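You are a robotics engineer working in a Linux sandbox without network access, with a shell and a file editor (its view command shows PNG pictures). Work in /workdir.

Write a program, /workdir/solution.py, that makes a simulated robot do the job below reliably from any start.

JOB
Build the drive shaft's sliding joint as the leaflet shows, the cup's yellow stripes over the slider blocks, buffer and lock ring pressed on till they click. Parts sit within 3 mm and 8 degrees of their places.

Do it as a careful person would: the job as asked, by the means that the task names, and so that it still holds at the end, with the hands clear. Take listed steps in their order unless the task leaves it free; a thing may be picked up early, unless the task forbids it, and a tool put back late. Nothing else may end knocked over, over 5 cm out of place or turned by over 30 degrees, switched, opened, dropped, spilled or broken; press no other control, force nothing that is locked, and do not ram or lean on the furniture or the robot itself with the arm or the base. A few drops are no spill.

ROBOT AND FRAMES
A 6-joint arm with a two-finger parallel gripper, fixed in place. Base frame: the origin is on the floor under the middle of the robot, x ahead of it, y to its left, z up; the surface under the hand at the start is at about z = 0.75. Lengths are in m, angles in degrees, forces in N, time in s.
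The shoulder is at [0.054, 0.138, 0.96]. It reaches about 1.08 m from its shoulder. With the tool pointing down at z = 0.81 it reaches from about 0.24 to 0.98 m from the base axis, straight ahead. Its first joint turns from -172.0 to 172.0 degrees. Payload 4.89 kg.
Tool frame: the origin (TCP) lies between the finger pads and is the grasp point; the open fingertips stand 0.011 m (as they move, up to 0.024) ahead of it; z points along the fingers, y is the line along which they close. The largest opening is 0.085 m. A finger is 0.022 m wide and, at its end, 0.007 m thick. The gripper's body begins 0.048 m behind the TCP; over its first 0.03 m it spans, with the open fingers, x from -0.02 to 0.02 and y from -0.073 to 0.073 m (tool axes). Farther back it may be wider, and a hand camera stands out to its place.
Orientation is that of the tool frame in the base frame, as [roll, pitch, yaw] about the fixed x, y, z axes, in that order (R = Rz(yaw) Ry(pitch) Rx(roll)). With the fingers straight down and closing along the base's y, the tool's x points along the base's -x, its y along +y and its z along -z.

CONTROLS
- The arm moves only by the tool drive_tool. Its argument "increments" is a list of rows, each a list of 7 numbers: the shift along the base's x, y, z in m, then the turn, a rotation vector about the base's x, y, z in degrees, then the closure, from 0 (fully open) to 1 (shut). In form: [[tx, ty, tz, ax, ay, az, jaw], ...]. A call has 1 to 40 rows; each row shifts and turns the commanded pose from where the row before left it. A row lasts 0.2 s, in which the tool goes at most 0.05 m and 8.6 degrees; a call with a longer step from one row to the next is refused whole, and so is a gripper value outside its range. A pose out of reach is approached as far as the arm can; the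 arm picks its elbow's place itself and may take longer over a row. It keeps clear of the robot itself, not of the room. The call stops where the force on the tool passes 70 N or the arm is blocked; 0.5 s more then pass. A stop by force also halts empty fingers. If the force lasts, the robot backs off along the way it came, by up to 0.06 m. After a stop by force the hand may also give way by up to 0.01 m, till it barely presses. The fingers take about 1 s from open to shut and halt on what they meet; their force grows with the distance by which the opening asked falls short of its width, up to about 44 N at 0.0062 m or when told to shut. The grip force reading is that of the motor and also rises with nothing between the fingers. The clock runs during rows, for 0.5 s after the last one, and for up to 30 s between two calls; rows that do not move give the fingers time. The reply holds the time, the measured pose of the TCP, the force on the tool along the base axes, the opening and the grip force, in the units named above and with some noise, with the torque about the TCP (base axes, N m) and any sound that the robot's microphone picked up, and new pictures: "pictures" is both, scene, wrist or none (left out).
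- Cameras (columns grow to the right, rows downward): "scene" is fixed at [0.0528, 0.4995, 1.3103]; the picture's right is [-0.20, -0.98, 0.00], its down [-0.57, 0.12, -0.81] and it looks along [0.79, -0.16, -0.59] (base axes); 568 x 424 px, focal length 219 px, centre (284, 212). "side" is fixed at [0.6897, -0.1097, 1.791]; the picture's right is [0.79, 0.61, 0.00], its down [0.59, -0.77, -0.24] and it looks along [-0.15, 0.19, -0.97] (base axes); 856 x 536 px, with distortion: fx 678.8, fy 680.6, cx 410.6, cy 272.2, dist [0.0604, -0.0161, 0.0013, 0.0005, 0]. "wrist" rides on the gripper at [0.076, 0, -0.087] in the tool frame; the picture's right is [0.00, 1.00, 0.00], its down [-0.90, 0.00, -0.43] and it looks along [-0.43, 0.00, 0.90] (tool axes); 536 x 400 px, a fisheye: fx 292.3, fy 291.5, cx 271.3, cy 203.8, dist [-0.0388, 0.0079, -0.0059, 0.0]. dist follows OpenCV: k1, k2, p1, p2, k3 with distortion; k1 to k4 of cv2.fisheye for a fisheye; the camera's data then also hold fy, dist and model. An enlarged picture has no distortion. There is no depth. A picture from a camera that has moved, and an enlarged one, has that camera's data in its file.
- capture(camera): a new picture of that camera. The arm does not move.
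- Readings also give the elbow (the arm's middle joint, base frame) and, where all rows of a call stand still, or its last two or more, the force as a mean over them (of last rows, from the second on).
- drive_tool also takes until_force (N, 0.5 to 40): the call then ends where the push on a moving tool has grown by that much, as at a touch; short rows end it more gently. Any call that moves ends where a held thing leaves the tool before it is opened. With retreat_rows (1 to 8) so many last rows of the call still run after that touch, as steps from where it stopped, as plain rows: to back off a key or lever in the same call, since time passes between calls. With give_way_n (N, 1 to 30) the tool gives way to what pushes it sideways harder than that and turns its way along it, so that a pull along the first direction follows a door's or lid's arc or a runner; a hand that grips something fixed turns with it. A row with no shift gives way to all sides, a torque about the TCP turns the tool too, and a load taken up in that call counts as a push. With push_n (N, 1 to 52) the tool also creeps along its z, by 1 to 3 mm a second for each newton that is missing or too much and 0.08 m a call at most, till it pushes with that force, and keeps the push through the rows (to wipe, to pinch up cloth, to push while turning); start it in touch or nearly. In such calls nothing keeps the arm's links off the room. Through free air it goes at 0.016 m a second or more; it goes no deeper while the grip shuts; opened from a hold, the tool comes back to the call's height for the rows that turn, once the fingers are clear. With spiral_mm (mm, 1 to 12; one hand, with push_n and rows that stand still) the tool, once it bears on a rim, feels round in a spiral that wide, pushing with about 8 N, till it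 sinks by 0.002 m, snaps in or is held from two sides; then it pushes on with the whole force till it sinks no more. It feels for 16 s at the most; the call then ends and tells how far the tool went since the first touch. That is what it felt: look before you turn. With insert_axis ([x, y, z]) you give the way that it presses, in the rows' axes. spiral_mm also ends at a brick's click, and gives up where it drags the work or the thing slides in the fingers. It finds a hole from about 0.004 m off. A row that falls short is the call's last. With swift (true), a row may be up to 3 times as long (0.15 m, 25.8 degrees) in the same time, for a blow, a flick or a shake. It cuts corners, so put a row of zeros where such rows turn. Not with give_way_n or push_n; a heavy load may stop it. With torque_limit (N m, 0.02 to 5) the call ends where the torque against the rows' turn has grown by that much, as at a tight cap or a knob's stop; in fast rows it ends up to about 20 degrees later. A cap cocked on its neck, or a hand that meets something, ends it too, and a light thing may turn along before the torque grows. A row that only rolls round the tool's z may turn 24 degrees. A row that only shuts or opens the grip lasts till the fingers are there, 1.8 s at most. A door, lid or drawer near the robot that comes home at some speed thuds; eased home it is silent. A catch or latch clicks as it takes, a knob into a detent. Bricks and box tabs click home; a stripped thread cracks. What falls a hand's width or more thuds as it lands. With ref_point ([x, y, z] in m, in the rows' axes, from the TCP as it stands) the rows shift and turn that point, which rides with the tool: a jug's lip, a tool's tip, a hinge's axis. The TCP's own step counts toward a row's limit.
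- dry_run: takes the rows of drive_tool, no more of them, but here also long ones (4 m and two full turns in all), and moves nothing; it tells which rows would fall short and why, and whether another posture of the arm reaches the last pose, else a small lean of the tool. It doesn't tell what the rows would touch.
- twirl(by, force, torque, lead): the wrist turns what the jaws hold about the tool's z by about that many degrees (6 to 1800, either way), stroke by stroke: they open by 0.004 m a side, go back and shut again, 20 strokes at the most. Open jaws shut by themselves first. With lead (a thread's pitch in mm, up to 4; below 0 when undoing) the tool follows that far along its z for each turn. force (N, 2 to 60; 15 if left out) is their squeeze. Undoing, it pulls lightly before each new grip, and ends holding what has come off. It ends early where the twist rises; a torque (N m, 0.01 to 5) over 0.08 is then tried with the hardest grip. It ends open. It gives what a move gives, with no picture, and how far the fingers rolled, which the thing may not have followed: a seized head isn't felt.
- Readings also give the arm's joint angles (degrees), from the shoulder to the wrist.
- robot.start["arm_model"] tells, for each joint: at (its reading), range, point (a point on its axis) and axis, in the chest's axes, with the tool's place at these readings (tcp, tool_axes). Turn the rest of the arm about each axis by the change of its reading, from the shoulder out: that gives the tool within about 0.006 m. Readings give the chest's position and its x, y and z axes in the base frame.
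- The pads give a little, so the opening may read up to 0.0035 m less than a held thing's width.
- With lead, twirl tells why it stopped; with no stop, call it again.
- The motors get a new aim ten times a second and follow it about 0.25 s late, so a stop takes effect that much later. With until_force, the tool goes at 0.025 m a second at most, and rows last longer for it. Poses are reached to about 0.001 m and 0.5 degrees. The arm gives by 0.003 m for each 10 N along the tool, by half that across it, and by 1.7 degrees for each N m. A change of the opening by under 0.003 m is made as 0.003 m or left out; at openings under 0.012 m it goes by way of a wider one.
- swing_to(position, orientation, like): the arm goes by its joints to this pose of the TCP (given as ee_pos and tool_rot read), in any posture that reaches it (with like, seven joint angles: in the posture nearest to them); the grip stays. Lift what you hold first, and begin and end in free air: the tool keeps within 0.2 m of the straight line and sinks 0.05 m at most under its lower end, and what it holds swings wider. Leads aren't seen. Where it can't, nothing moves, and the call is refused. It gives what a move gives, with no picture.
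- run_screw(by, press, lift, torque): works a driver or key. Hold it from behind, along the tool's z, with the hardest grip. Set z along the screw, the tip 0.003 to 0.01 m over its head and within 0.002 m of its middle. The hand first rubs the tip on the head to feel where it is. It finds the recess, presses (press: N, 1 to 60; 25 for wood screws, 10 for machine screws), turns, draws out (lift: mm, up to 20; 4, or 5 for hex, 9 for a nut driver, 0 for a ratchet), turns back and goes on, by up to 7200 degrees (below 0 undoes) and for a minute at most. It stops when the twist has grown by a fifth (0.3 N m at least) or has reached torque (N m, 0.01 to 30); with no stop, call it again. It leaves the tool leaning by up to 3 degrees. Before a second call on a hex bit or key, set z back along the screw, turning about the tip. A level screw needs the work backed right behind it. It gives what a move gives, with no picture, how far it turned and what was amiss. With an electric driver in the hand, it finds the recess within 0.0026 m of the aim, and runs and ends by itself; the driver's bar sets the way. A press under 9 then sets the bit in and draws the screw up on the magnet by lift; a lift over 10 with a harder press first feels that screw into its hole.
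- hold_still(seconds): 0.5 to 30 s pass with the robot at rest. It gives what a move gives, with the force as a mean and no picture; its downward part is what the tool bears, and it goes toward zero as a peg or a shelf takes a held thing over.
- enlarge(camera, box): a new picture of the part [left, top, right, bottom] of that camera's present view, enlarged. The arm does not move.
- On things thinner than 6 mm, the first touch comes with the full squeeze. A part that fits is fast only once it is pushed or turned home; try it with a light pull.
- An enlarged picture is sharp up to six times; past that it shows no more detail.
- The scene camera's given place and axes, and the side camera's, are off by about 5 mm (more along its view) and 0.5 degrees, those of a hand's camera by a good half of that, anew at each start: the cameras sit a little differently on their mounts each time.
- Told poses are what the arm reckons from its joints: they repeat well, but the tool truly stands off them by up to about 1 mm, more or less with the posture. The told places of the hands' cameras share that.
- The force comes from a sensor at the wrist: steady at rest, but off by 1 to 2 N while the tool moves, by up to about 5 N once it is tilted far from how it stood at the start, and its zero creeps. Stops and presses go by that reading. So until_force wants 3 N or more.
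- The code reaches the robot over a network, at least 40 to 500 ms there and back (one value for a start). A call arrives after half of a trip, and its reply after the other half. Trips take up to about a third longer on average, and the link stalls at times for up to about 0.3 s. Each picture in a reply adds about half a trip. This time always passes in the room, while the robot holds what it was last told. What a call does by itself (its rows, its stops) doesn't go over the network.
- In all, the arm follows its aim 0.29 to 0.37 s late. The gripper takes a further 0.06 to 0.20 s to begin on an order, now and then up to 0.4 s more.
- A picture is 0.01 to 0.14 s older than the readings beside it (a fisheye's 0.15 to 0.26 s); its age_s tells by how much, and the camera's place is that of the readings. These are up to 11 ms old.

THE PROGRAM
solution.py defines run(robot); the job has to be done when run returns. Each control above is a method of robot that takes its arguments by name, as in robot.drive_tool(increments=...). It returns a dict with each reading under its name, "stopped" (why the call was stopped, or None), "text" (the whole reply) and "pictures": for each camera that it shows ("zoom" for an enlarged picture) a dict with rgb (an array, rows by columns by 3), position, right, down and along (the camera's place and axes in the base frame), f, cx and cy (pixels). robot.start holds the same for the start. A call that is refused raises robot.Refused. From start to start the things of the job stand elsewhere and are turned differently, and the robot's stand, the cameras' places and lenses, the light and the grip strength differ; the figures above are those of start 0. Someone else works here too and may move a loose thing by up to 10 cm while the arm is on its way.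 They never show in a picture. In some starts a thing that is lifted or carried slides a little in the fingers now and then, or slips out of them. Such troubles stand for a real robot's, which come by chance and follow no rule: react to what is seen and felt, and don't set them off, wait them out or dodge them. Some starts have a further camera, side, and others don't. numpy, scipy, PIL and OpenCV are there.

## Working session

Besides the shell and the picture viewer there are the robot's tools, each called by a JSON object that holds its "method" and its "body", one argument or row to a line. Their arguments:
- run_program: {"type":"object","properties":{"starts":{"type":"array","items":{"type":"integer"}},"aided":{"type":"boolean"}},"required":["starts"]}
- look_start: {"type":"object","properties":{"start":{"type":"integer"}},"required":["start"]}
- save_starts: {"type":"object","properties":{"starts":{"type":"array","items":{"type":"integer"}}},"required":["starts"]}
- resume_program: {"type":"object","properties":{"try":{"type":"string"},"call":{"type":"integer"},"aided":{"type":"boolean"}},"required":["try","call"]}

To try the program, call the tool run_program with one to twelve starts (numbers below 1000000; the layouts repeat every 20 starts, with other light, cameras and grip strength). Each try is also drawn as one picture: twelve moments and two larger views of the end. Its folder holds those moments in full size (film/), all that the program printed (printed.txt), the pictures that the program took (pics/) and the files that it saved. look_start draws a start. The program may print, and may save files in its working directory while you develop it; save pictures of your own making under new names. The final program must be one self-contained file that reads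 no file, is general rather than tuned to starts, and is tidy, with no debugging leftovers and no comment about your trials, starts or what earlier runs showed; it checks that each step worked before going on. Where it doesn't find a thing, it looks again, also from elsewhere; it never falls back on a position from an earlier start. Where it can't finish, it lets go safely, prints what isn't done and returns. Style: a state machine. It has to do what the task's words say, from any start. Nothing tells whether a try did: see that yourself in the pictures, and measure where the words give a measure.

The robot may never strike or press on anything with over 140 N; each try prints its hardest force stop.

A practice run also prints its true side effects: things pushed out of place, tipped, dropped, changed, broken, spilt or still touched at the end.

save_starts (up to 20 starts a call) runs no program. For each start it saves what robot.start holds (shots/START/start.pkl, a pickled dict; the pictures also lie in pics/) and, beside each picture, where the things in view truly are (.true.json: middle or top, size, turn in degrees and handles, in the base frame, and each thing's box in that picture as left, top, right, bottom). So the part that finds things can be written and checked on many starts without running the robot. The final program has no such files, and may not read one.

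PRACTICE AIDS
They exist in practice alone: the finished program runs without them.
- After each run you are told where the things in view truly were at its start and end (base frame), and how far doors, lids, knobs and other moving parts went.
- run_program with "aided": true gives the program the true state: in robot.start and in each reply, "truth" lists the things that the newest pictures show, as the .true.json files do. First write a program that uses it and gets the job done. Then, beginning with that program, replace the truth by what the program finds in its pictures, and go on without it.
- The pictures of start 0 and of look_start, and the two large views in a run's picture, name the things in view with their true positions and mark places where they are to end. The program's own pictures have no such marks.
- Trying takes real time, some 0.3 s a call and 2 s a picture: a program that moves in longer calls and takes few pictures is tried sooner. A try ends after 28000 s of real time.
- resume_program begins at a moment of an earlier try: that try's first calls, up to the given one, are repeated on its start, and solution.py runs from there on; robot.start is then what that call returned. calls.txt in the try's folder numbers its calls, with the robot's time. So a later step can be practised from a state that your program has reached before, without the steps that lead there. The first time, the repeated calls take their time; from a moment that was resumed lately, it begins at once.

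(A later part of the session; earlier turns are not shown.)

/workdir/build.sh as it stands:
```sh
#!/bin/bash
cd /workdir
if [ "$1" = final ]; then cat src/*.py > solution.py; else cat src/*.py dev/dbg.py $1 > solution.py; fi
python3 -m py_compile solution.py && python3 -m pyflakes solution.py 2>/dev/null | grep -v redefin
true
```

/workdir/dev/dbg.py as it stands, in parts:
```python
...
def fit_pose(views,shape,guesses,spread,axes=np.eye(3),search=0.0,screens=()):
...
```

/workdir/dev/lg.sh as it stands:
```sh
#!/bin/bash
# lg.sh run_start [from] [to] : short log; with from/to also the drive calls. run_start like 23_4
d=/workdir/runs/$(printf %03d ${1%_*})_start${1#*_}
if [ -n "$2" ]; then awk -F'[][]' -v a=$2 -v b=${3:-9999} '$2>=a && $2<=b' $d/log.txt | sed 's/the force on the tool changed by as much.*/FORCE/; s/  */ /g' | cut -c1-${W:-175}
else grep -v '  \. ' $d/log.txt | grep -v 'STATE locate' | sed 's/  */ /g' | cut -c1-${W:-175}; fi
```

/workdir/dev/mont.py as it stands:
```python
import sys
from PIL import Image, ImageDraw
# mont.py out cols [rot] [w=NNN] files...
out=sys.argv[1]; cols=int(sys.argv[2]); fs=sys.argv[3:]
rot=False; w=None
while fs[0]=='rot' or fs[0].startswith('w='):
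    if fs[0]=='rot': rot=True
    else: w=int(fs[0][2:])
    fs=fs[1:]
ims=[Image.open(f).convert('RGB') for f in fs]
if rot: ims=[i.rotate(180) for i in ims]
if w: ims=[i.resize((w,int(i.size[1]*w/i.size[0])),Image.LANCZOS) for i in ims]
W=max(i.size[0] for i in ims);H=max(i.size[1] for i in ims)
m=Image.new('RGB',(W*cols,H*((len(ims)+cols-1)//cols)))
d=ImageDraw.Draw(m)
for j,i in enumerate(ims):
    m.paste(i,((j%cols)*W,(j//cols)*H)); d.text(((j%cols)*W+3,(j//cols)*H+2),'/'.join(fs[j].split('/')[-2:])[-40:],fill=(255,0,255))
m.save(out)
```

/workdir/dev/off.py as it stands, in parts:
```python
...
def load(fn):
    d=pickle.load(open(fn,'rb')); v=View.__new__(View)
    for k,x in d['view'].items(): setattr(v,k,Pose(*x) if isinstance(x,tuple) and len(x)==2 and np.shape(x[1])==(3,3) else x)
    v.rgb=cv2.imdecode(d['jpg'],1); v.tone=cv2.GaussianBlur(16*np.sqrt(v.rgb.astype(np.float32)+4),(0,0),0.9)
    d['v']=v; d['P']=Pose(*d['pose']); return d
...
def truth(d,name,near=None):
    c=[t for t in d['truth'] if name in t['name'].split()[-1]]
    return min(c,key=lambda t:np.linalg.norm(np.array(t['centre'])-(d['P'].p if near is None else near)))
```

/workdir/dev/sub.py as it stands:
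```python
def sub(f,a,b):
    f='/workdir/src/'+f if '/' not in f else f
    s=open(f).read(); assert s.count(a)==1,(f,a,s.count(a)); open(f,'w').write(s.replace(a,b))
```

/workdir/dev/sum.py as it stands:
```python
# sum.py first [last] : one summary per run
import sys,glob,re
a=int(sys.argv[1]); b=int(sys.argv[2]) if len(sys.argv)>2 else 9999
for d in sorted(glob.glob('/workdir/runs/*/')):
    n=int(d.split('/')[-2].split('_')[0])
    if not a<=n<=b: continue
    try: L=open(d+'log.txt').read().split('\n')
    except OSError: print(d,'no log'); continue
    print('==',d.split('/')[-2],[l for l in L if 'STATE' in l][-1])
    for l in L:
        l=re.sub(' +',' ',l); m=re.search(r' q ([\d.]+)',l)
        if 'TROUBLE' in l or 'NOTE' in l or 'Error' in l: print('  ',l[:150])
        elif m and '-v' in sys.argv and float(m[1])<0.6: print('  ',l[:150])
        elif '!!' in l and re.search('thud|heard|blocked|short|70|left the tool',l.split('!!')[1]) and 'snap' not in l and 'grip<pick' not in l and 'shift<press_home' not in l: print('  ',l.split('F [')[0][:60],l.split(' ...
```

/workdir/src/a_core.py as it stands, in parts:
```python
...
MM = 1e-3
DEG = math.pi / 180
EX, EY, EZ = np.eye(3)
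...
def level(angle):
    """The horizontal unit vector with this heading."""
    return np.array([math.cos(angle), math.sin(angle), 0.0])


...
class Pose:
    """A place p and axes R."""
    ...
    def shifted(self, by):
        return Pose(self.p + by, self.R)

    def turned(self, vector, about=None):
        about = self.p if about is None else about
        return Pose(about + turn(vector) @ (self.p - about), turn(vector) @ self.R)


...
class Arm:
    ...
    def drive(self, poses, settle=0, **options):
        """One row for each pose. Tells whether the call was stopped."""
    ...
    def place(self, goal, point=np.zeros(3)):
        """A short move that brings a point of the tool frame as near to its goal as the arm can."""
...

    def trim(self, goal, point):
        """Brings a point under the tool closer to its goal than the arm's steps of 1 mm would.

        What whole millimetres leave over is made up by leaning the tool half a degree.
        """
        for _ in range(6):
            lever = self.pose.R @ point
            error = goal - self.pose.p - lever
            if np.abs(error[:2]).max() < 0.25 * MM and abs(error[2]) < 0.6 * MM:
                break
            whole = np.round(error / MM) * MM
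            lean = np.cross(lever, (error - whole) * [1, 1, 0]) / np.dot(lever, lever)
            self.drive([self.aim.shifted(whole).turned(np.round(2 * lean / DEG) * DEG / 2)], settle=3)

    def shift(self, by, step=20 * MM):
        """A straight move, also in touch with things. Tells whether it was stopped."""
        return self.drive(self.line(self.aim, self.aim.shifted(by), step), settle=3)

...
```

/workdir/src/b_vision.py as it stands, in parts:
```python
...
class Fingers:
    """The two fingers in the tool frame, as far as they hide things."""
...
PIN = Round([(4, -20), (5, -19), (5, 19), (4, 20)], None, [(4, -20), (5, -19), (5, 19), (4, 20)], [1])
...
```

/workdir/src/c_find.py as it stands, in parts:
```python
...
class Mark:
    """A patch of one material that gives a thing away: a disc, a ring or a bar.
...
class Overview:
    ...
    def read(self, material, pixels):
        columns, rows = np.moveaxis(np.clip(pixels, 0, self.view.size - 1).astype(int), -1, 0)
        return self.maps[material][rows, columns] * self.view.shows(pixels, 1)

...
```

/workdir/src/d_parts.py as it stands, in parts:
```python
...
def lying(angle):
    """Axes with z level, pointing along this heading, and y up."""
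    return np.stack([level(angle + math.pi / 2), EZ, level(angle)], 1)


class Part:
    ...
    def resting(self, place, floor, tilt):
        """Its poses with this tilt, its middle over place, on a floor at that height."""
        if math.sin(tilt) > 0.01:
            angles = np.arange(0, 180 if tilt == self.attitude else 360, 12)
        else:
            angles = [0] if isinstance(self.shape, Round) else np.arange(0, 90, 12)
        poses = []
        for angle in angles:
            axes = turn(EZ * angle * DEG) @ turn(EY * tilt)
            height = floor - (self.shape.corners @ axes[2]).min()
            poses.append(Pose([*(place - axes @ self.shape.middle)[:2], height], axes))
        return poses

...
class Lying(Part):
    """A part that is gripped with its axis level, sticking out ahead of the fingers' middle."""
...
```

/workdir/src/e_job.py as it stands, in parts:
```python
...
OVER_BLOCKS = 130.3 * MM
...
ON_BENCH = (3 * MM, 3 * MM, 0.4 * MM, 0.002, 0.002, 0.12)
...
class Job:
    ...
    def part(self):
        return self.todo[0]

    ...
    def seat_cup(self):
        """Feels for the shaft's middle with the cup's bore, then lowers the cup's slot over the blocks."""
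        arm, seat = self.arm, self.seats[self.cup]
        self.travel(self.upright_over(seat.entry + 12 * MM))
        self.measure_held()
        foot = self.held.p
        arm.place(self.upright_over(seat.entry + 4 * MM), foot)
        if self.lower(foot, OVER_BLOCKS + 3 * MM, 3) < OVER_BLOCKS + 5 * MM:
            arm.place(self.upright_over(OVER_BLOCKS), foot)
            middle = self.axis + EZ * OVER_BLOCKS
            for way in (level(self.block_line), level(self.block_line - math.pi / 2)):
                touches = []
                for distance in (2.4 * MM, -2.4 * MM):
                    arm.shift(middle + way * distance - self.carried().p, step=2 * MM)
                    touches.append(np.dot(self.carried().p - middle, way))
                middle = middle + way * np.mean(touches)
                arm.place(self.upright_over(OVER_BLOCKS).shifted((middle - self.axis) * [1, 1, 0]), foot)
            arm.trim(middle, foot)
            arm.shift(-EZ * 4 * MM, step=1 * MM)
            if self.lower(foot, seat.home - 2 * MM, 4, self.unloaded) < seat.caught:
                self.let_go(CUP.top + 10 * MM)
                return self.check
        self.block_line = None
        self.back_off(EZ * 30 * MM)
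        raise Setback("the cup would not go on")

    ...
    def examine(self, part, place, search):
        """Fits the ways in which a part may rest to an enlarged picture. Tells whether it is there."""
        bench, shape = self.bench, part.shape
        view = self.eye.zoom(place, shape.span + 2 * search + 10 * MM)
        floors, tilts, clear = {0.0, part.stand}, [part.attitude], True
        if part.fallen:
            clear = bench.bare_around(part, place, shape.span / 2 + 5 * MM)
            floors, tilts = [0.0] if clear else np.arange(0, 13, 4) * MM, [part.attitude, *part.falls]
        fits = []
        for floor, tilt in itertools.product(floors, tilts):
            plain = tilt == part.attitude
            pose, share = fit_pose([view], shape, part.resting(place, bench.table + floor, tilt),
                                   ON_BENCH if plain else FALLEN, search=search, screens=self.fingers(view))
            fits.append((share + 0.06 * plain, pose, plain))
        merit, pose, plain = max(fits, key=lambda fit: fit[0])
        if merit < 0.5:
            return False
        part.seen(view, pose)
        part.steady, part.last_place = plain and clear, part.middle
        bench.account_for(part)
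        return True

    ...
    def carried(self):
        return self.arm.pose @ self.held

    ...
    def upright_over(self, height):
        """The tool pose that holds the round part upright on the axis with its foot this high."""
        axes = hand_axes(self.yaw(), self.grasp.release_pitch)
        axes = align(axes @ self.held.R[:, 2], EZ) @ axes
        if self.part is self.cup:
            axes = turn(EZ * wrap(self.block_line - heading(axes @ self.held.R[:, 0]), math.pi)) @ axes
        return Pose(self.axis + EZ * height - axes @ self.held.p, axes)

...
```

{"method": "run_program", "body": {
  "starts": [10,7],
  "aided": true
}}

```text
start 10: the program ran to its end; ended at 865 s after 414 calls; force stops 0; side effects: none; picture: runs/032_start10/film.png
truly, at the start (base frame, m): rubber boot middle [0.692, 0.129, 0.775], turned -174.0 degrees; cross pin middle [0.531, 0.355, 0.765], turned -90.0 degrees; slider block middle [0.65, 0.202, 0.758], turned -38.0 degrees; slider block middle [0.592, 0.358, 0.758], turned 74.0 degrees; striped drive cup middle [0.605, -0.063, 0.79], turned 9.0 degrees; boot band middle [0.697, 0.443, 0.754], turned 111.0 degrees; stub bearing middle [0.547, 0.238, 0.756], turned 57.0 degrees; end buffer middle [0.676, -0.057, 0.756], turned 165.0 degrees; lock ring middle [0.635, -0.2, 0.764], turned -90.0 degrees
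truly, at the end (base frame, m): rubber boot middle [0.58, 0.08, 0.83], turned 175.0 degrees; cross pin middle [0.58, 0.08, 0.871], turned 92.0 degrees; slider block middle [0.581, 0.064, 0.87], turned 90.0 degrees; slider block middle [0.58, 0.096, 0.87], turned -90.0 degrees; striped drive cup middle [0.58, 0.079, 0.887], turned 92.0 degrees; boot band middle [0.58, 0.08, 0.851], turned 40.0 degrees; stub bearing middle [0.58, 0.08, 0.911], turned 26.0 degrees; end buffer middle [0.58, 0.08, 0.889], turned 173.0 degrees; lock ring middle [0.58, 0.079, 0.919], turned -71.0 degrees; drive shaft leaflet middle [0.86, 0.073, 0.883], turned -88.0 degrees
The sliding joint is assembled.

start 7: the program ran to its end; ended at 803 s after 382 calls; force stops 0; side effects: none; picture: runs/032_start7/film.png
truly, at the start (base frame, m): rubber boot middle [0.572, 0.189, 0.775], turned 92.0 degrees; cross pin middle [0.531, 0.305, 0.765], turned -90.0 degrees; slider block middle [0.668, 0.048, 0.758], turned -25.0 degrees; slider block middle [0.619, 0.264, 0.758], turned -176.0 degrees; striped drive cup middle [0.312, -0.1, 0.79], turned 60.0 degrees; boot band middle [0.415, 0.037, 0.754], turned 67.0 degrees; stub bearing middle [0.633, -0.158, 0.756], turned -95.0 degrees; end buffer middle [0.626, -0.078, 0.756], turned -31.0 degrees; lock ring middle [0.635, -0.25, 0.764], turned -90.0 degrees; drive shaft leaflet middle [0.866, -0.08, 0.883], turned -90.0 degrees
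truly, at the end (base frame, m): rubber boot middle [0.58, 0.03, 0.83], turned 72.0 degrees; cross pin middle [0.58, 0.03, 0.871], turned 92.0 degrees; slider block middle [0.58, 0.046, 0.87], turned -90.0 degrees; slider block middle [0.581, 0.014, 0.87], turned -90.0 degrees; striped drive cup middle [0.58, 0.03, 0.887], turned 92.0 degrees; boot band middle [0.58, 0.03, 0.851], turned 38.0 degrees; stub bearing middle [0.58, 0.03, 0.911], turned -75.0 degrees; end buffer middle [0.58, 0.03, 0.889], turned -23.0 degrees; lock ring middle [0.58, 0.03, 0.919], turned -70.0 degrees; drive shaft leaflet middle [0.866, -0.08, 0.883], turned -90.0 degrees
The sliding joint is assembled.
```

```bash
cd /workdir && cp -r src keep/src_v2a; python3 dev/sum.py 32; for r in 32_10 32_7; do d=runs/$(printf %03d ${r%_*})_start${r#*_}; a=$(grep -m1 'STATE line_up' $d/log.txt | sed 's/^\[\([0-9]*\)\].*/\1/'); b=$(grep -m1 'STATE check cup' $d/log.txt | sed 's/^\[\([0-9]*\)\].*/\1/'); W=150 dev/lg.sh $r $a $b | grep -v 'travel\|pick\|exam\|conf'; done; python3 dev/mont.py /tmp/m.png 3 w=440 runs/032_start10/map.png runs/032_start10/o*_block_meas.jpg 2>&1 | tail -1; ls runs/032_start10/*block_meas.jpg
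```

```text
== 032_start10 [413] STATE finish  t862 cpu28
   [74] TROUBLE Setback the boot has moved
   [125] TROUBLE Setback something is in the way at the cross pin
   [273] NOTE blocks [ -0.5 16.1 120.5] [ 0.7 -16.3 120.4] rolls -0.1 -0.5 line 92.1
== 032_start7 [381] STATE finish  t800 cpu27
   [99] TROUBLE Setback something is in the way at the cross pin
   [244] NOTE blocks [ -0.5 16.3 120.7] [ 0.7 -16. 120.6] rolls -0.1 -0.2 line 92.0
[267] fit o061_buffer_find q 0.94 p [579.7 79.7 890. ] moved [-0.5 -0.1 1. ] rot [ 0.1 -0. 0. ] err [-0.3, -0.3, 1.0] yaw 173 tilt 0
[267] TRUTH [('boot', [0, 0, 80], 175.0, 0), ('pin', [0, 0, 121], 92.0, 11), ('block', [1, -16, 120], 90.0, 0), ('block', [0, 16, 120], -90.0, 0), ('b
[267] STATE locate cup t558 cpu22
[267] STATE line_up cup t558 cpu22
[271] fit o062_block_meas q 0.83 p [579.7 96. 870.8] moved [-0.5 -0.2 -0.1] rot [ 0.1 44.9 0.2] err [-0.3, 0.0, 0.8] yaw -90 tilt 0
[273] fit o063_block_meas q 0.79 p [580.9 63.6 870.7] moved [ 0.7 -0. -0.2] rot [ 0.2 44.5 0.3] err [-0.1, -0.4, 0.7] yaw 90 tilt 0
[273] NOTE blocks [ -0.5 16.1 120.5] [ 0.7 -16.3 120.4] rolls -0.1 -0.5 line 92.1
[273] TRUTH [('boot', [0, 0, 80], 175.0, 0), ('pin', [0, 0, 121], 92.0, 11), ('block', [1, -16, 120], 90.0, 0), ('block', [0, 16, 120], -90.0, 0), ('b
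[273] STATE approach cup t575 cpu23
[283] fit o067_cup_meas q 0.89 p [605. -63.5 790.1] moved [ 0. 0.1 -0. ] rot [ 0. 0. -0.] err [-0.0, -0.5, 0.1] yaw 9 tilt 0
[283] STATE seat_cup cup t594 cpu24
[285] fit o068_cup_meas q 0.92 p [581.2 80.5 947.9] moved [ 0. 0.1 -0. ] rot [ 0. -0. -0.] err [0.2, -0.5, -0.1] yaw 92 tilt 0
[286] . follow<move<place<seat_cup [ 1.3 0.5 200.9] [179.8, 0.3, -108.0] F [-0.2 0.1 -7. ] w52.0 g35 
[287] . shift<place<seat_cup [ -0.1 -0.7 200.1] [179.8, 0.3, -108.0] F [-0.3 -0.1 -7. ] w52.0 g36 
[288] . rest<advance<lower<seat_cup [ -0.1 -0.7 200.1] [179.8, 0.3, -108.0] F [-0.2 -0.1 -6.9] w52.0 g36 
[289] . feel<advance<lower<seat_cup [ 0.3 -0.6 184.6] [179.8, 0.3, -108.0] F [ 0.1 0. -6.5] w52.0 g36 
[290] . shift<advance<lower<seat_cup [ 0.3 -0.6 184.6] [179.8, 0.3, -108.0] F [-0. 0.1 -6.6] w52.0 g36 
[291] . follow<move<place<seat_cup [ 0.8 0.4 182.7] [179.8, 0.4, -108.0] F [-0.2 0.1 -6.7] w52.0 g36 
[292] . shift<place<seat_cup [ 0.4 -0.3 181.5] [179.8, 0.3, -108.0] F [-0.4 0.3 -6.8] w52.0 g36 
[293] . shift<seat_cup [ -0.2 2.4 181.6] [179.8, 0.3, -108.0] F [-0.3 0.4 -6.8] w52.0 g36 
[294] . shift<seat_cup [ 0.1 -3. 181.6] [179.8, 0.4, -108.0] F [ 0.1 0.8 -6.5] w52.0 g36 
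[295] . follow<move<place<seat_cup [ 1.3 -0.1 182.8] [179.8, 0.4, -108.0] F [-0.3 0.2 -7. ] w52.0 g36 
[296] . shift<place<seat_cup [ 0.3 0.5 181.6] [179.8, 0.4, -108.0] F [-0.3 0.2 -6.8] w52.0 g36 
[297] . shift<place<seat_cup [ 0.2 -0.6 181.5] [179.8, 0.4, -108.0] F [-0.3 0.1 -6.7] w52.0 g35 
[298] . shift<seat_cup [ 2. 0.1 181.8] [179.7, 0.3, -108.0] F [-1.7 -0.1 -6.3] w52.0 g37 
[299] . shift<seat_cup [ -1.9 -0.3 181.5] [180.0, 0.4, -108.0] F [ 1.1 0.4 -6.3] w52.0 g37 
[300] . follow<move<place<seat_cup [ 1.4 0.7 182.5] [179.8, 0.4, -108.0] F [-0.3 0.3 -6.6] w52.0 g36 
[301] . shift<place<seat_cup [ 0.4 -0.6 181.4] [179.8, 0.3, -108.0] F [-0.3 0.3 -6.7] w52.0 g36 
[302] . trim<seat_cup [ 0.4 -0.7 181.3] [179.0, 0.7, -108.0] F [-0.3 0.3 -6.9] w52.0 g36 
[303] . trim<seat_cup [ 0.5 -0.7 181.3] [179.6, 1.2, -108.0] F [-0.2 0.3 -6.9] w52.0 g36 
[304] . trim<seat_cup [ 0.7 -0.6 181.2] [179.0, 0.4, -108.0] F [-0.3 0.6 -6.9] w52.0 g36 
[305] . shift<seat_cup [ 0.7 -0.5 177.4] [179.0, 0.4, -108.0] F [-0.4 0.3 -6.5] w52.0 g36 
[306] . feel<advance<lower<seat_cup [ 0.7 -0.4 148. ] [179.0, 0.4, -108.0] F [-0.5 0.7 -6.7] w52.0 g36 !! stopped in row 16: FORCE
[307] . shift<advance<lower<seat_cup [ 0.5 -0.9 148. ] [179.0, 0.4, -108.0] F [-0.4 1.3 -3.8] w52.0 g36 
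[308] . shift<advance<lower<seat_cup [ 0.5 -0.9 148. ] [179.0, 0.4, -108.0] F [-0.9 0.4 -0.7] w52.0 g36 
[309] . grip<let_go<seat_cup [ 0.5 -0.9 148. ] [178.9, 0.4, -108.0] F [-0.3 0.3 -1.1] w60.8 g0 
[310] . shift<back_off<let_go<seat_cup [ 0.2 -1. 235.8] [179.1, 0.4, -108.0] F [-0.6 0.3 -0.3] w60.8 g0 
[310] TRUTH [('boot', [0, 0, 81], 175.0, 0), ('pin', [0, 0, 121], 92.0, 11), ('block', [1, -16, 120], 90.0, 0), ('block', [0, 16, 120], -90.0, 0), ('c
[310] STATE check cup t651 cpu24
[238] fit o054_buffer_find q 0.91 p [579.3 30.8 889.5] moved [-0.5 0.1 0.4] rot [ 0.1 -0. 0. ] err [-0.7, 0.8, 0.5] yaw -24 tilt 0
[238] TRUTH [('boot', [-1, -1, 80], 72.0, 0), ('pin', [0, -1, 121], 92.0, 11), ('block', [0, 15, 120], -90.0, 0), ('block', [1, -17, 120], -90.0, 0), 
[238] STATE locate cup t497 cpu21
[238] STATE line_up cup t497 cpu21
[242] fit o055_block_meas q 0.72 p [579.4 47. 871.1] moved [-0.5 0. 0.1] rot [ 0.2 44.9 0.3] err [-0.6, 1.0, 1.1] yaw -90 tilt 0
[244] fit o056_block_meas q 0.68 p [580.5 14.7 871. ] moved [ 0.7 0.3 -0. ] rot [ 0.1 44.8 -0.8] err [-0.5, 0.7, 1.0] yaw -90 tilt 0
[244] NOTE blocks [ -0.5 16.3 120.7] [ 0.7 -16. 120.6] rolls -0.1 -0.2 line 92.0
[244] TRUTH [('boot', [-1, -1, 80], 72.0, 0), ('pin', [0, -1, 121], 92.0, 11), ('block', [0, 15, 120], -90.0, 0), ('block', [1, -17, 120], -90.0, 0), 
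[244] STATE approach cup t513 cpu22
[254] fit o061_cup_meas q 0.89 p [311.9 -99.8 790.3] moved [-0.1 0.1 0. ] rot [ 0. -0. -0.] err [-0.1, 0.2, 0.3] yaw 60 tilt 0
[254] STATE seat_cup cup t537 cpu22
[256] fit o062_cup_meas q 0.92 p [578.9 30.4 947.1] moved [-0. 0.1 0. ] rot [ 0. -0. -0.] err [-0.1, 0.4, 1.1] yaw 92 tilt 0
[257] . follow<move<place<seat_cup [ -1.1 0.1 199.8] [-180.0, 0.2, -108.1] F [ 0.5 -0.6 -6.9] w52.2 g49 
[258] . shift<place<seat_cup [ 0.2 0.4 199.9] [-180.0, 0.2, -108.1] F [ 0.7 -0.6 -6.7] w52.2 g49 
[259] . rest<advance<lower<seat_cup [ 0.2 0.4 199.9] [-180.0, 0.2, -108.1] F [ 0.7 -0.6 -6.7] w52.2 g49 
[260] . feel<advance<lower<seat_cup [ 0.4 0.2 184.6] [-180.0, 0.2, -108.1] F [ 0.3 -0.7 -7.1] w52.2 g49 
[261] . shift<advance<lower<seat_cup [ 0.3 0.2 184.6] [-180.0, 0.2, -108.1] F [ 0.3 -0.5 -7.1] w52.2 g49 
[262] . follow<move<place<seat_cup [ -1.1 0.5 181.4] [-180.0, 0.2, -108.1] F [ 0.6 -0.9 -6.7] w52.2 g49 
[263] . shift<place<seat_cup [ 0.5 0.1 181.4] [-180.0, 0.2, -108.1] F [ 0.2 -0.3 -6.9] w52.2 g49 
[264] . shift<seat_cup [ -0.4 2.1 181.6] [-179.8, 0.1, -108.1] F [ 1.5 -1.3 -6.3] w52.2 g49 
[265] . shift<seat_cup [ -0.1 -2. 181.6] [180.0, 0.2, -108.1] F [ 0.4 -0.2 -7. ] w52.2 g49 
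[266] . follow<move<place<seat_cup [ -0.9 -0.4 181. ] [-179.9, 0.2, -108.1] F [ 1.3 -0.6 -6.3] w52.2 g48 
[267] . shift<place<seat_cup [ 0.1 0.2 181.8] [180.0, 0.2, -108.1] F [ 0.2 -0.4 -7.3] w52.2 g49 
[268] . shift<seat_cup [ 1.7 -0. 182.1] [180.0, 0.2, -108.1] F [ 0.1 -0.5 -7.7] w52.2 g49 
[269] . shift<seat_cup [ -1.9 -0.1 182. ] [-179.9, 0.2, -108.1] F [ 1.9 -0.2 -6.7] w52.2 g49 
[270] . follow<move<place<seat_cup [ -0.9 0.4 181.1] [180.0, 0.2, -108.1] F [ 0.6 -0.6 -6.8] w52.2 g49 
[271] . shift<place<seat_cup [ -0.5 -0.6 180.7] [180.0, 0.2, -108.1] F [ 0.6 -0.4 -6.9] w52.2 g49 
[272] . shift<place<seat_cup [ 0.1 0.9 182. ] [180.0, 0.2, -108.1] F [ 0.5 -0.5 -7.1] w52.2 g49 
[273] . shift<place<seat_cup [ -0.1 -0.4 182. ] [180.0, 0.2, -108.1] F [ 0.6 -0.3 -7.1] w52.2 g49 
[274] . trim<seat_cup [ -0.1 -0.1 182. ] [179.6, 0.5, -108.1] F [ 0.4 -0.2 -7.5] w52.2 g49 
[275] . trim<seat_cup [ -0.2 -0. 182. ] [-179.7, 0.6, -108.1] F [ 0.3 -0.5 -7.3] w52.2 g49 
[276] . trim<seat_cup [ -0.1 0.1 181.9] [-179.7, -0.1, -108.1] F [ 0.3 -0.5 -7.2] w52.2 g49 
[277] . shift<seat_cup [ -0. -0. 178.5] [-179.7, -0.1, -108.1] F [ 0.3 -0.5 -7.1] w52.2 g49 
[278] . feel<advance<lower<seat_cup [ -0. 0.2 148.2] [-179.7, -0.1, -108.1] F [ 0.8 -0.3 -6. ] w52.2 g49 !! stopped in row 17: FORCE
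[279] . shift<advance<lower<seat_cup [ -0. 0.2 148.2] [-179.7, -0.1, -108.1] F [ 0.2 -0.3 -3.4] w52.2 g49 
[280] . shift<advance<lower<seat_cup [ -0. 0.2 148.2] [-179.7, -0.1, -108.1] F [ 0.3 -0.2 -0.3] w52.2 g49 
[281] . grip<let_go<seat_cup [ -0.1 0.2 148.2] [-179.7, -0.1, -108.1] F [ 0.6 -0.3 -0.7] w60.5 g0 
[282] . shift<back_off<let_go<seat_cup [ -0.5 0.2 236.6] [-179.7, -0.1, -108.1] F [-0.1 -0.3 -0.7] w60.5 g0 
[282] TRUTH [('boot', [0, -1, 80], 72.0, 0), ('pin', [0, -1, 121], 92.0, 11), ('block', [0, 15, 120], -90.0, 0), ('block', [1, -17, 120], -90.0, 0), (
[282] STATE check cup t597 cpu23
runs/032_start10/o044_block_meas.jpg
runs/032_start10/o045_block_meas.jpg
runs/032_start10/o046_block_meas.jpg
runs/032_start10/o052_block_meas.jpg
runs/032_start10/o053_block_meas.jpg
runs/032_start10/o054_block_meas.jpg
runs/032_start10/o062_block_meas.jpg
runs/032_start10/o063_block_meas.jpg
```

```bash
cd /workdir && W=170 dev/lg.sh 32_10 70 82;  W=170 dev/lg.sh 32_10 116 140; W=170 dev/lg.sh 32_7 92 112 | grep -v travel; grep -h 'feel<pick' runs/025*/log.txt | grep ' w2[01]\.' | cut -c1-130
```

```text
[70] fit o013_ring_exam q 0.60 p [ 638.8 -201.8 752.4] moved [5.3 0. 0.1] rot [-0. -0. -0.] err [3.8, -1.8, -11.6] yaw -90 tilt 0
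[70] fit o014_ring_exam q 0.96 p [ 634.8 -200.4 764.3] moved [1.3 1.4 0. ] rot [-0. -0. -0.] err [-0.2, -0.4, 0.3] yaw -90 tilt 0
[70] STATE locate boot t146 cpu13
[70] STATE approach boot t146 cpu13
[71] . follow<travel<approach [111.6 49.1 113.1] [179.8, 0.1, 159.9] F [ 0.1 0.1 -0.5] w68.8 g0 
[72] fit o015_boot_exam q 0.67 p [692.1 128.8 774.9] moved [-0.1 0.2 -0.1] rot [-0. 0. 0.] err [0.1, -0.2, -0.1] yaw -174 tilt 0
[72] STATE pick boot t151 cpu13
[73] . follow<move<place<pick [111.4 49.1 96.4] [179.8, 0.1, 159.9] F [-0.2 0.3 -0.2] w68.8 g0 
[74] fit o016_boot_conf q 0.02 p [696.3 129.3 774.9] moved [4.2 0.5 0. ] rot [ 0. -0. 0.] err [-22.7, -92.7, -0.1] yaw -174 tilt 0
[74] TROUBLE Setback the boot has moved
[74] STATE recover boot t154 cpu14
[75] . rest<recover [111.4 49.1 96.5] [179.8, 0.1, 159.9] F [-0.3 0.2 -0.2] w68.8 g0 
[76] . grip<recover [111.4 49.1 96.4] [179.8, 0.1, 159.9] F [-0.3 0.2 -0.2] w76.8 g0 
[77] . shift<back_off<recover [111.4 49.1 146.2] [179.8, 0.1, 159.9] F [ 0.1 0.1 -0.6] w76.8 g0 
[77] STATE locate boot t159 cpu14
[78] . follow<travel<overlook<locate [ 87.9 49.2 333. ] [179.8, 0.1, 179.8] F [ 0.1 0. -0.4] w84.8 g0 
[80] . follow<travel<search<locate [ 96.2 132.7 250.2] [-180.0, 0.0, -161.0] F [ 0.3 0.1 -0.4] w84.8 g0 
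[81] fit o017_boot_exam q 0.84 p [719.5 222.1 774.9] moved [ 0.1 -4.8 -0.1] rot [-0. -0. 0.] err [0.5, 0.1, -0.1] yaw -174 tilt 0
[81] STATE approach boot t167 cpu14
[82] . follow<travel<approach [138.5 142.4 115.3] [179.9, 17.8, -170.1] F [ 0.9 -0.1 0.3] w68.8 g0 
[116] . grip<let_go<seat_part [ -1.8 -0.4 109.7] [179.5, 15.3, 179.8] F [ 0.9 -0.1 0.6] w67.2 g0 
[117] . shift<back_off<let_go<seat_part [ -2.4 -0.5 204.7] [179.5, 15.3, 179.8] F [ 0. -0.1 -0.3] w67.2 g0 
[117] STATE check boot t242 cpu16
[118] . follow<travel<find_on_shaft<check [-41.5 -0.5 206.5] [179.9, 20.0, -180.0] F [ 0.3 -0.4 0.3] w85.2 g0 
[119] fit o026_boot_find q 0.82 p [579.7 79.7 830.4] moved [-0.8 -0.3 -0.1] rot [-0.5 0.7 0. ] err [-0.3, -0.3, 0.4] yaw 175 tilt 0
[119] TRUTH [('boot', [0, 0, 80], 175.0, 0)]
[119] STATE locate cross pin t244 cpu16
[119] STATE approach cross pin t244 cpu16
[120] . follow<travel<approach [-49.9 251.3 85. ] [179.9, -0.1, -95.8] F [ 0.1 0. -0.5] w20.0 g0 
[121] fit o027_pin_exam q 0.49 p [530. 359.8 755.3] moved [-3.1 2.5 0.1] rot [ 0. -0. 94.2] err [-1.0, 4.8, -9.7] yaw -90 tilt 9
[121] fit o028_pin_exam q 0.41 p [532.9 354.6 765.2] moved [-0.2 -2.7 -0.1] rot [-0. 0. 84.2] err [1.9, -0.4, 0.2] yaw -90 tilt 9
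[121] STATE pick cross pin t250 cpu16
[122] . follow<move<place<pick [-47.9 254. 50.8] [179.9, -0.2, -86.1] F [ 0.1 0.3 -0. ] w20.0 g0 
[123] . shift<place<pick [-48.6 254.4 50.7] [179.8, -0.2, -86.1] F [-0.1 -0.1 0.1] w20.0 g0 
[124] fit o029_pin_conf q 0.43 p [529.9 360.8 755.4] moved [-0.1 1. 0.1] rot [-0. -0. -0.8] err [-1.1, 5.8, -9.6] yaw -90 tilt 9
[125] . feel<pick [-48.2 254.3 37.2] [179.9, -0.2, -86.1] F [ 0. -0.1 0.4] w20.0 g0 !! stopped in row 6: FORCE
[125] TROUBLE Setback something is in the way at the cross pin
[125] STATE recover cross pin t257 cpu16
[126] . rest<recover [-48.3 254.3 37.3] [179.9, -0.2, -86.1] F [ 0.2 -0. -0. ] w20.0 g0 
[127] . grip<recover [-49.4 254.2 37.2] [179.9, -0.2, -86.1] F [-0. 0.1 -0. ] w28.0 g0 
[128] . shift<back_off<recover [-49.6 254.2 86.9] [179.9, -0.2, -86.1] F [-0.4 0.2 -0.3] w28.0 g0 
[128] STATE locate cross pin t263 cpu16
[128] STATE approach cross pin t263 cpu16
[129] . follow<travel<approach [-53.8 304.6 85. ] [-179.9, 0.1, 94.0] F [ 0.3 0.4 -0.5] w20.0 g0 
[130] fit o030_pin_exam q 0.43 p [532.7 349.7 755.4] moved [ 2.7 -10.1 0.1] rot [ 0. -0. 94.7] err [1.7, -5.3, -9.6] yaw -90 tilt 9
[130] fit o031_pin_exam q 0.57 p [530.1 355.1 765.3] moved [ 0.1 -4.8 0.1] rot [-0. 0. 86.9] err [-0.9, 0.1, 0.3] yaw -90 tilt 9
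[131] . follow<travel<approach [-53.4 247.5 94.7] [179.8, 0.1, -93.5] F [-0.1 -0. -0.4] w20.0 g0 
[132] fit o032_pin_exam q 0.51 p [530.3 360. 755.3] moved [0.2 4.9 0.1] rot [ 0. -0. 93.4] err [-0.7, 5.0, -9.7] yaw -90 tilt 9
[132] fit o033_pin_exam q 0.50 p [529.9 354.8 765.2] moved [-0.2 -0.3 -0. ] rot [-0. 0. 94.1] err [-1.1, -0.2, 0.2] yaw -90 tilt 9
[133] . follow<travel<approach [-51.2 307. 85.1] [180.0, 0.2, 93.4] F [ 0.1 0.1 -0.5] w20.0 g0 
[134] fit o034_pin_exam q 0.40 p [530.6 349.6 755.4] moved [ 0.3 -10.4 0.1] rot [-0. 0. 86.] err [-0.4, -5.4, -9.6] yaw -90 tilt 9
[134] fit o035_pin_exam q 0.55 p [530.3 355. 765.3] moved [ 0. -4.9 0. ] rot [ 0. -0. 86.9] err [-0.7, 0.0, 0.3] yaw -90 tilt 9
[135] . follow<travel<approach [-51.2 249.8 95.5] [179.8, 0.1, -93.3] F [ 0.1 0.1 -0.3] w20.0 g0 
[135] STATE pick cross pin t292 cpu17
[136] . follow<move<place<pick [-51. 249.8 61.3] [179.8, 0.1, -93.3] F [-0.1 -0.1 -0.2] w20.0 g0 
[137] . shift<place<pick [-52.4 249.1 60.2] [179.8, 0.1, -93.3] F [-0.1 -0.3 0. ] w20.0 g0 
[138] . shift<place<pick [-51.3 248.6 60. ] [179.8, 0.1, -93.3] F [-0.1 0.2 -0.3] w20.0 g0 
[139] . shift<place<pick [-51. 249.8 61.1] [179.8, 0.1, -93.3] F [-0.2 0. -0.2] w20.0 g0 
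[140] fit o036_pin_conf q 0.94 p [531.2 354.9 765.2] moved [ 0.9 -0.1 -0.1] rot [-0. 0. 3.] err [0.2, -0.1, 0.2] yaw -90 tilt 9
[92] . shift<back_off<let_go<seat_part [ -0.9 0.4 204.2] [179.7, -1.2, 180.0] F [ 0.1 0.1 -0.4] w67.5 g0 
[92] STATE check boot t199 cpu14
[94] fit o021_boot_find q 0.81 p [579.3 30.8 830.2] moved [-0.7 -0.1 -0.4] rot [-0.4 0.4 0. ] err [0.3, 0.8, 0.2] yaw 72 tilt 0
[94] TRUTH [('boot', [-1, -1, 80], 72.0, 0)]
[94] STATE locate cross pin t202 cpu14
[94] STATE approach cross pin t202 cpu14
[96] fit o022_pin_exam q 0.45 p [532.7 310.5 755.4] moved [1.1 2.2 0. ] rot [ 0. -0. 85.3] err [1.7, 5.5, -9.6] yaw -90 tilt 9
[96] fit o023_pin_exam q 0.45 p [532. 305.6 765.3] moved [ 0.3 -2.7 -0.1] rot [-0. 0. 85.] err [1.0, 0.6, 0.3] yaw -90 tilt 9
[96] STATE pick cross pin t208 cpu15
[97] . follow<move<place<pick [-49.6 253.8 50.9] [179.9, -0.3, -94.7] F [0.6 0.1 0.1] w20.3 g0 
[98] fit o024_pin_conf q 0.43 p [531.7 311.6 755.5] moved [-1. 1.2 0.1] rot [-0. 0. 1.] err [0.7, 6.6, -9.5] yaw -90 tilt 9
[99] . feel<pick [-49.5 253.6 37.4] [179.9, -0.3, -94.7] F [ 1.2 -0.2 0.6] w20.3 g0 !! stopped in row 6: FORCE
[99] TROUBLE Setback something is in the way at the cross pin
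[99] STATE recover cross pin t213 cpu15
[100] . rest<recover [-49.5 253.6 37.4] [179.9, -0.3, -94.7] F [ 1. -0.2 0.3] w20.3 g0 
[101] . grip<recover [-49.4 253.6 37.4] [179.9, -0.3, -94.7] F [ 0.7 -0.2 0.2] w28.3 g0 
[102] . shift<back_off<recover [-49.2 253.7 86.8] [179.9, -0.3, -94.7] F [ 0.6 -0.1 -0.4] w28.3 g0 
[102] STATE locate cross pin t218 cpu15
[102] STATE approach cross pin t218 cpu15
[104] fit o025_pin_exam q 0.48 p [529.1 300.3 755.5] moved [ -3.6 -10.2 0.1] rot [ 0. -0. 86.6] err [-1.9, -4.7, -9.5] yaw -90 tilt 9
[104] fit o026_pin_exam q 0.69 p [530. 305.8 765.4] moved [-2.7 -4.6 0. ] rot [ 0. -0. 87.9] err [-1.0, 0.8, 0.4] yaw -90 tilt 9
[106] fit o027_pin_exam q 0.43 p [531.8 310.4 755.4] moved [1.8 4.6 0. ] rot [ 0. -0. 85.8] err [0.8, 5.4, -9.6] yaw -90 tilt 9
[106] fit o028_pin_exam q 0.45 p [532.1 305.6 765.4] moved [ 2.1 -0.3 -0. ] rot [-0. 0. 84.5] err [1.1, 0.6, 0.4] yaw -90 tilt 9
[106] STATE pick cross pin t233 cpu16
[107] . follow<move<place<pick [-51.5 249.3 61. ] [179.8, 0.0, -95.5] F [0.6 0.4 0.2] w20.3 g0 
[108] . shift<place<pick [-50.1 249. 61.2] [179.8, 0.0, -95.5] F [0.3 0.1 0.1] w20.3 g0 
[109] . shift<place<pick [-50.4 249.2 60.1] [179.8, 0.0, -95.5] F [0.4 0. 0. ] w20.3 g0 
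[110] fit o029_pin_conf q 0.52 p [531.4 305.8 765.4] moved [-0.7 0.2 -0. ] rot [-0. 0. 2.3] err [0.4, 0.8, 0.4] yaw -90 tilt 9
[111] . feel<pick [-49.8 249.1 37.1] [179.7, 0.1, -95.5] F [0.7 0.1 0.7] w20.3 g0 !! stopped in row 7: FORCE
[112] fit o030_pin_conf q 0.52 p [531.6 305.4 765.4] moved [-0.5 -0.2 0.1] rot [-0. 0. 2.4] err [0.6, 0.4, 0.4] yaw -90 tilt 9
[100]   . feel<pick [-48.6 249.1  35.2] [179.7, 0.0, -88.2] F [-0.2  0.3 -0.1] w20.4 g0 
[101]   . feel<pick [-48.5 251.3  37. ] [-179.8, 0.2, -87.8] F [0.1 0.3 1.1] w20.4 g0 !! stopped in row 7: the force on the tool c
[111]   . feel<pick [-48.2 249.8  35.3] [179.9, 0.0, -88.4] F [0.1 0.  0.7] w20.3 g0 
```

View /workdir/runs/032_start10/map.png

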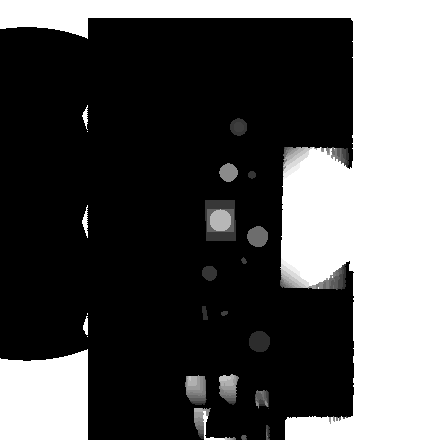

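```bash
cd /workdir && cat > /tmp/t5.py <<'E'
exec(open('/workdir/dev/off.py').read())
import time
pin=Lying("cross pin", PIN, Mark("steel", 12, 7, length=38), 10, 0.6, stand=10, falls=(72,), ahead=26)
rng=np.random.default_rng(1)
seen=set()
D=[]
for f in sorted(glob.glob('runs/0[23][2345]_*/o*_pin_exam.pkl')):
    d=load(f)
    if not d['truth'] or d['jpg'].tobytes() in seen: continue
    seen.add(d['jpg'].tobytes())
    try: t=truth(d,'pin')
    except ValueError: continue
    if np.linalg.norm((d['P'].p-t['centre'])[:2])>.012 or abs(t['centre'][2]-.765)>.002: continue
    D.append((f,d,t))
print(len(D))
for step,off in ((12,0),(4,0),(4,1),(4,2),(3,1.5)):
    R=[]
    for f,d,t in D[::2]:
        v=d['v']; c=np.array(t['centre'])+np.r_[rng.uniform(-3,3,2)*MM,0]; r=[]
        t0=time.time()
        for z in (.755,.765):
            g=[Pose([*c[:2],z],lying((a+off)*DEG)) for a in np.arange(0,180,step)]
            p,q=fit_pose([v],PIN,g,ON_BENCH,search=10*MM,screens=[(Fingers(d['opening']),v.tool)]); r.append(q)
        R.append((r[1],r[1]-r[0],time.time()-t0))
    R=np.array(R); print(step,off,'q',np.percentile(R[:,0],[0,10,30,50]),'margin',np.percentile(R[:,1],[0,10,30,50]),R[:,2].mean())
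E
python3 /tmp/t5.py; python3 dev/mont.py /tmp/m.png 4 w=400 runs/032_start7/o023_pin_exam.jpg runs/032_start7/o026_pin_exam.jpg runs/032_start7/o029_pin_conf.jpg runs/032_start10/o036_pin_conf.jpg
```

```text
81
12 0 q [0.34 0.42 0.45 0.5 ] margin [-0.12 -0.06 -0.01  0.01] 0.23371216727466118
4 0 q [0.64 0.69 0.8  0.86] margin [-0.14 -0.04  0.05  0.19] 0.21796742299707925
4 1 q [0.62 0.72 0.81 0.88] margin [-0.14 -0.04  0.06  0.25] 0.22978890232923554
4 2 q [0.63 0.72 0.81 0.87] margin [-0.13 -0.06  0.07  0.28] 0.21068209555090928
3 1.5 q [0.64 0.71 0.8  0.88] margin [-0.13 -0.06  0.05  0.26] 0.2744279198530244
```

View /tmp/m.png

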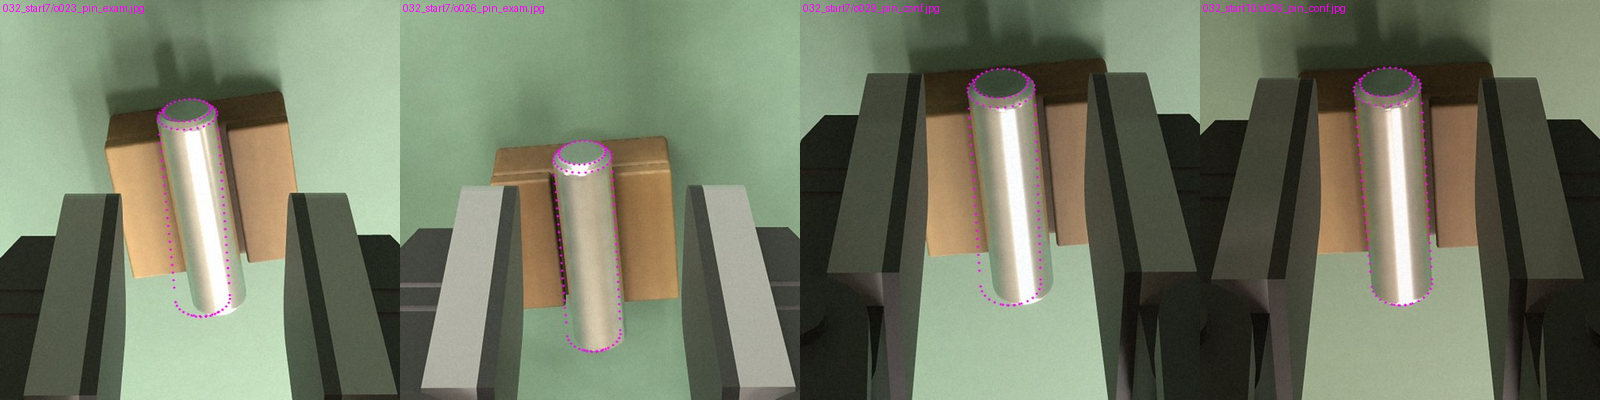

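```bash
cd /workdir && sed -i '/^for step,off/,$d' /tmp/t5.py && cat >> /tmp/t5.py <<'E'
R=[]
for f,d,t in D:
    v=d['v']; c=np.array(t['centre'])+np.r_[rng.uniform(-3,3,2)*MM,0]; r=[]; off=rng.uniform(0,4)
    for z in (.755,.765):
        g=[Pose([*c[:2],z],lying((a+off)*DEG)) for a in np.arange(0,180,4)]
        p,q=fit_pose([v],PIN,g,ON_BENCH,search=10*MM,screens=[(Fingers(d['opening']),v.tool)]); r.append(q)
    R.append((np.linalg.norm(v.camera.p-c),r[1],r[1]-r[0]))
R=np.array(R)
for a,b in ((0,.15),(.15,.17),(.17,.25),(.25,.5)):
    x=R[(R[:,0]>a)&(R[:,0]<=b)]
    if len(x): print(a,b,len(x),'q',np.percentile(x[:,1],[0,10,50]),'margin',np.percentile(x[:,2],[0,10,30,50]))
E
python3 /tmp/t5.py; grep -h ring_exam runs/032*/log.txt | cut -c1-80
```

```text
81
0 0.15 8 q [0.87 0.89 0.91] margin [0.37 0.41 0.44 0.45]
0.15 0.17 12 q [0.86 0.87 0.91] margin [0.35 0.38 0.42 0.45]
0.17 0.25 28 q [0.81 0.87 0.92] margin [0.14 0.23 0.26 0.28]
0.25 0.5 33 q [0.64 0.68 0.79] margin [-0.14 -0.06 -0.02  0.04]
[66]  fit o010_bearing_exam q 0.97 p [547.7 237.8 755.9] moved [ 0.3  1.1 -0.3] 
[68]  fit o011_ring_exam q 0.15 p [699.3 604.  752.2] moved [-5.6 -2.8 -0.1] rot
[68]  fit o012_ring_exam q 0.15 p [695.9 601.9 764.2] moved [-9.  -4.9 -0.1] rot
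[70]  fit o013_ring_exam q 0.60 p [ 638.8 -201.8  752.4] moved [5.3 0.  0.1] rot
[70]  fit o014_ring_exam q 0.96 p [ 634.8 -200.4  764.3] moved [1.3 1.4 0. ] rot
[338]  fit o076_bearing_exam q 0.99 p [547.7 237.9 756. ] moved [ 0.   0.1 -0.3]
[380]  fit o082_ring_exam q 0.42 p [ 638.8 -202.   752.3] moved [ 4.  -1.6  0. ]
[380]  fit o083_ring_exam q 0.97 p [ 634.8 -200.2  764.4] moved [0.  0.1 0.1] ro
[66]  fit o010_bearing_exam q 0.94 p [ 632.4 -157.2  756.1] moved [-0.3  0.3 -0.
[68]  fit o011_ring_exam q 0.15 p [698.7 555.5 752.4] moved [-4.1 -0.3 -0. ] rot
[68]  fit o012_ring_exam q 0.15 p [695.4 553.5 764.4] moved [-7.5 -2.2 -0.1] rot
[70]  fit o013_ring_exam q 0.60 p [ 639.  -250.3  752.5] moved [ 6.3 -0.8  0.1] 
[70]  fit o014_ring_exam q 0.95 p [ 634.9 -248.7  764.5] moved [2.3 0.8 0. ] rot
[311]  fit o070_bearing_exam q 0.99 p [ 632.9 -157.8  756.1] moved [ 0.5 -0.6 -0
[350]  fit o076_ring_exam q 0.43 p [ 639.2 -250.8  752.4] moved [ 4.2 -2.1  0. ]
[350]  fit o077_ring_exam q 0.92 p [ 635.  -249.1  764.5] moved [ 0.1 -0.4  0.1]
```

```bash
cd /workdir && python3 - <<'E'
exec(open('/workdir/dev/sub.py').read())
sub('d_parts.py',"angles = np.arange(0, 180 if tilt == self.attitude else 360, 12)","angles = np.arange(0, 180 if tilt == self.attitude else 360, 4)")
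sub('d_parts.py',"np.arange(0, 90, 12)","np.arange(0, 90, 6)")
sub('e_job.py',"fits.append((share + 0.06 * plain, pose, plain))","usual = plain and floor == (0 if part.fallen else part.stand)\n            fits.append((share + 0.08 * usual, pose, plain))")
sub('e_job.py','''            middle = self.axis + EZ * OVER_BLOCKS
            for way in (level(self.block_line), level(self.block_line - math.pi / 2)):
                touches = []
                for distance in (2.4 * MM, -2.4 * MM):
                    arm.shift(middle + way * distance - self.carried().p, step=2 * MM)
                    touches.append(np.dot(self.carried().p - middle, way))
                middle = middle + way * np.mean(touches)
                arm.place(self.upright_over(OVER_BLOCKS).shifted((middle - self.axis) * [1, 1, 0]), foot)
            arm.trim(middle, foot)
''','''            across, touches = level(self.block_line - math.pi / 2), []
            for distance in (3 * MM, -6 * MM):
                arm.shift(across * distance, step=2 * MM)
                touches.append(np.dot(self.carried().p - self.axis, across))
            arm.shift(across * 3 * MM, step=2 * MM)
            arm.trim(foot, self.axis + EZ * OVER_BLOCKS + across * np.mean(touches), across)
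''')
s=open('/workdir/src/a_core.py').read()
a=s.index('    def trim('); b=s.index('    def shift(')
s=s[:a]+'''    def trim(self, point, goal, way):
        """Brings a point under the tool to its goal, along one way more closely than steps of 1 mm would.

        What whole millimetres leave over is made up by leaning the tool half a degree.
        """
        for _ in range(6):
            lever = self.pose.R @ point
            error = goal - self.pose.p - lever
            if abs(np.dot(error, way)) < 0.25 * MM and np.abs(error).max() < 0.65 * MM:
                break
            whole = np.round(error / MM) * MM
            lean = np.cross(lever, way) * np.dot(error - whole, way) / np.dot(lever, lever)
            self.drive([self.aim.shifted(whole).turned(np.round(2 * lean / DEG) * DEG / 2)], settle=3)

'''+s[b:]
open('/workdir/src/a_core.py','w').write(s)
E
./build.sh; nproc; uptime
```

```text
2
 01:10:07 up 14:37,  0 users,  load average: 0.57, 0.28, 0.12
```

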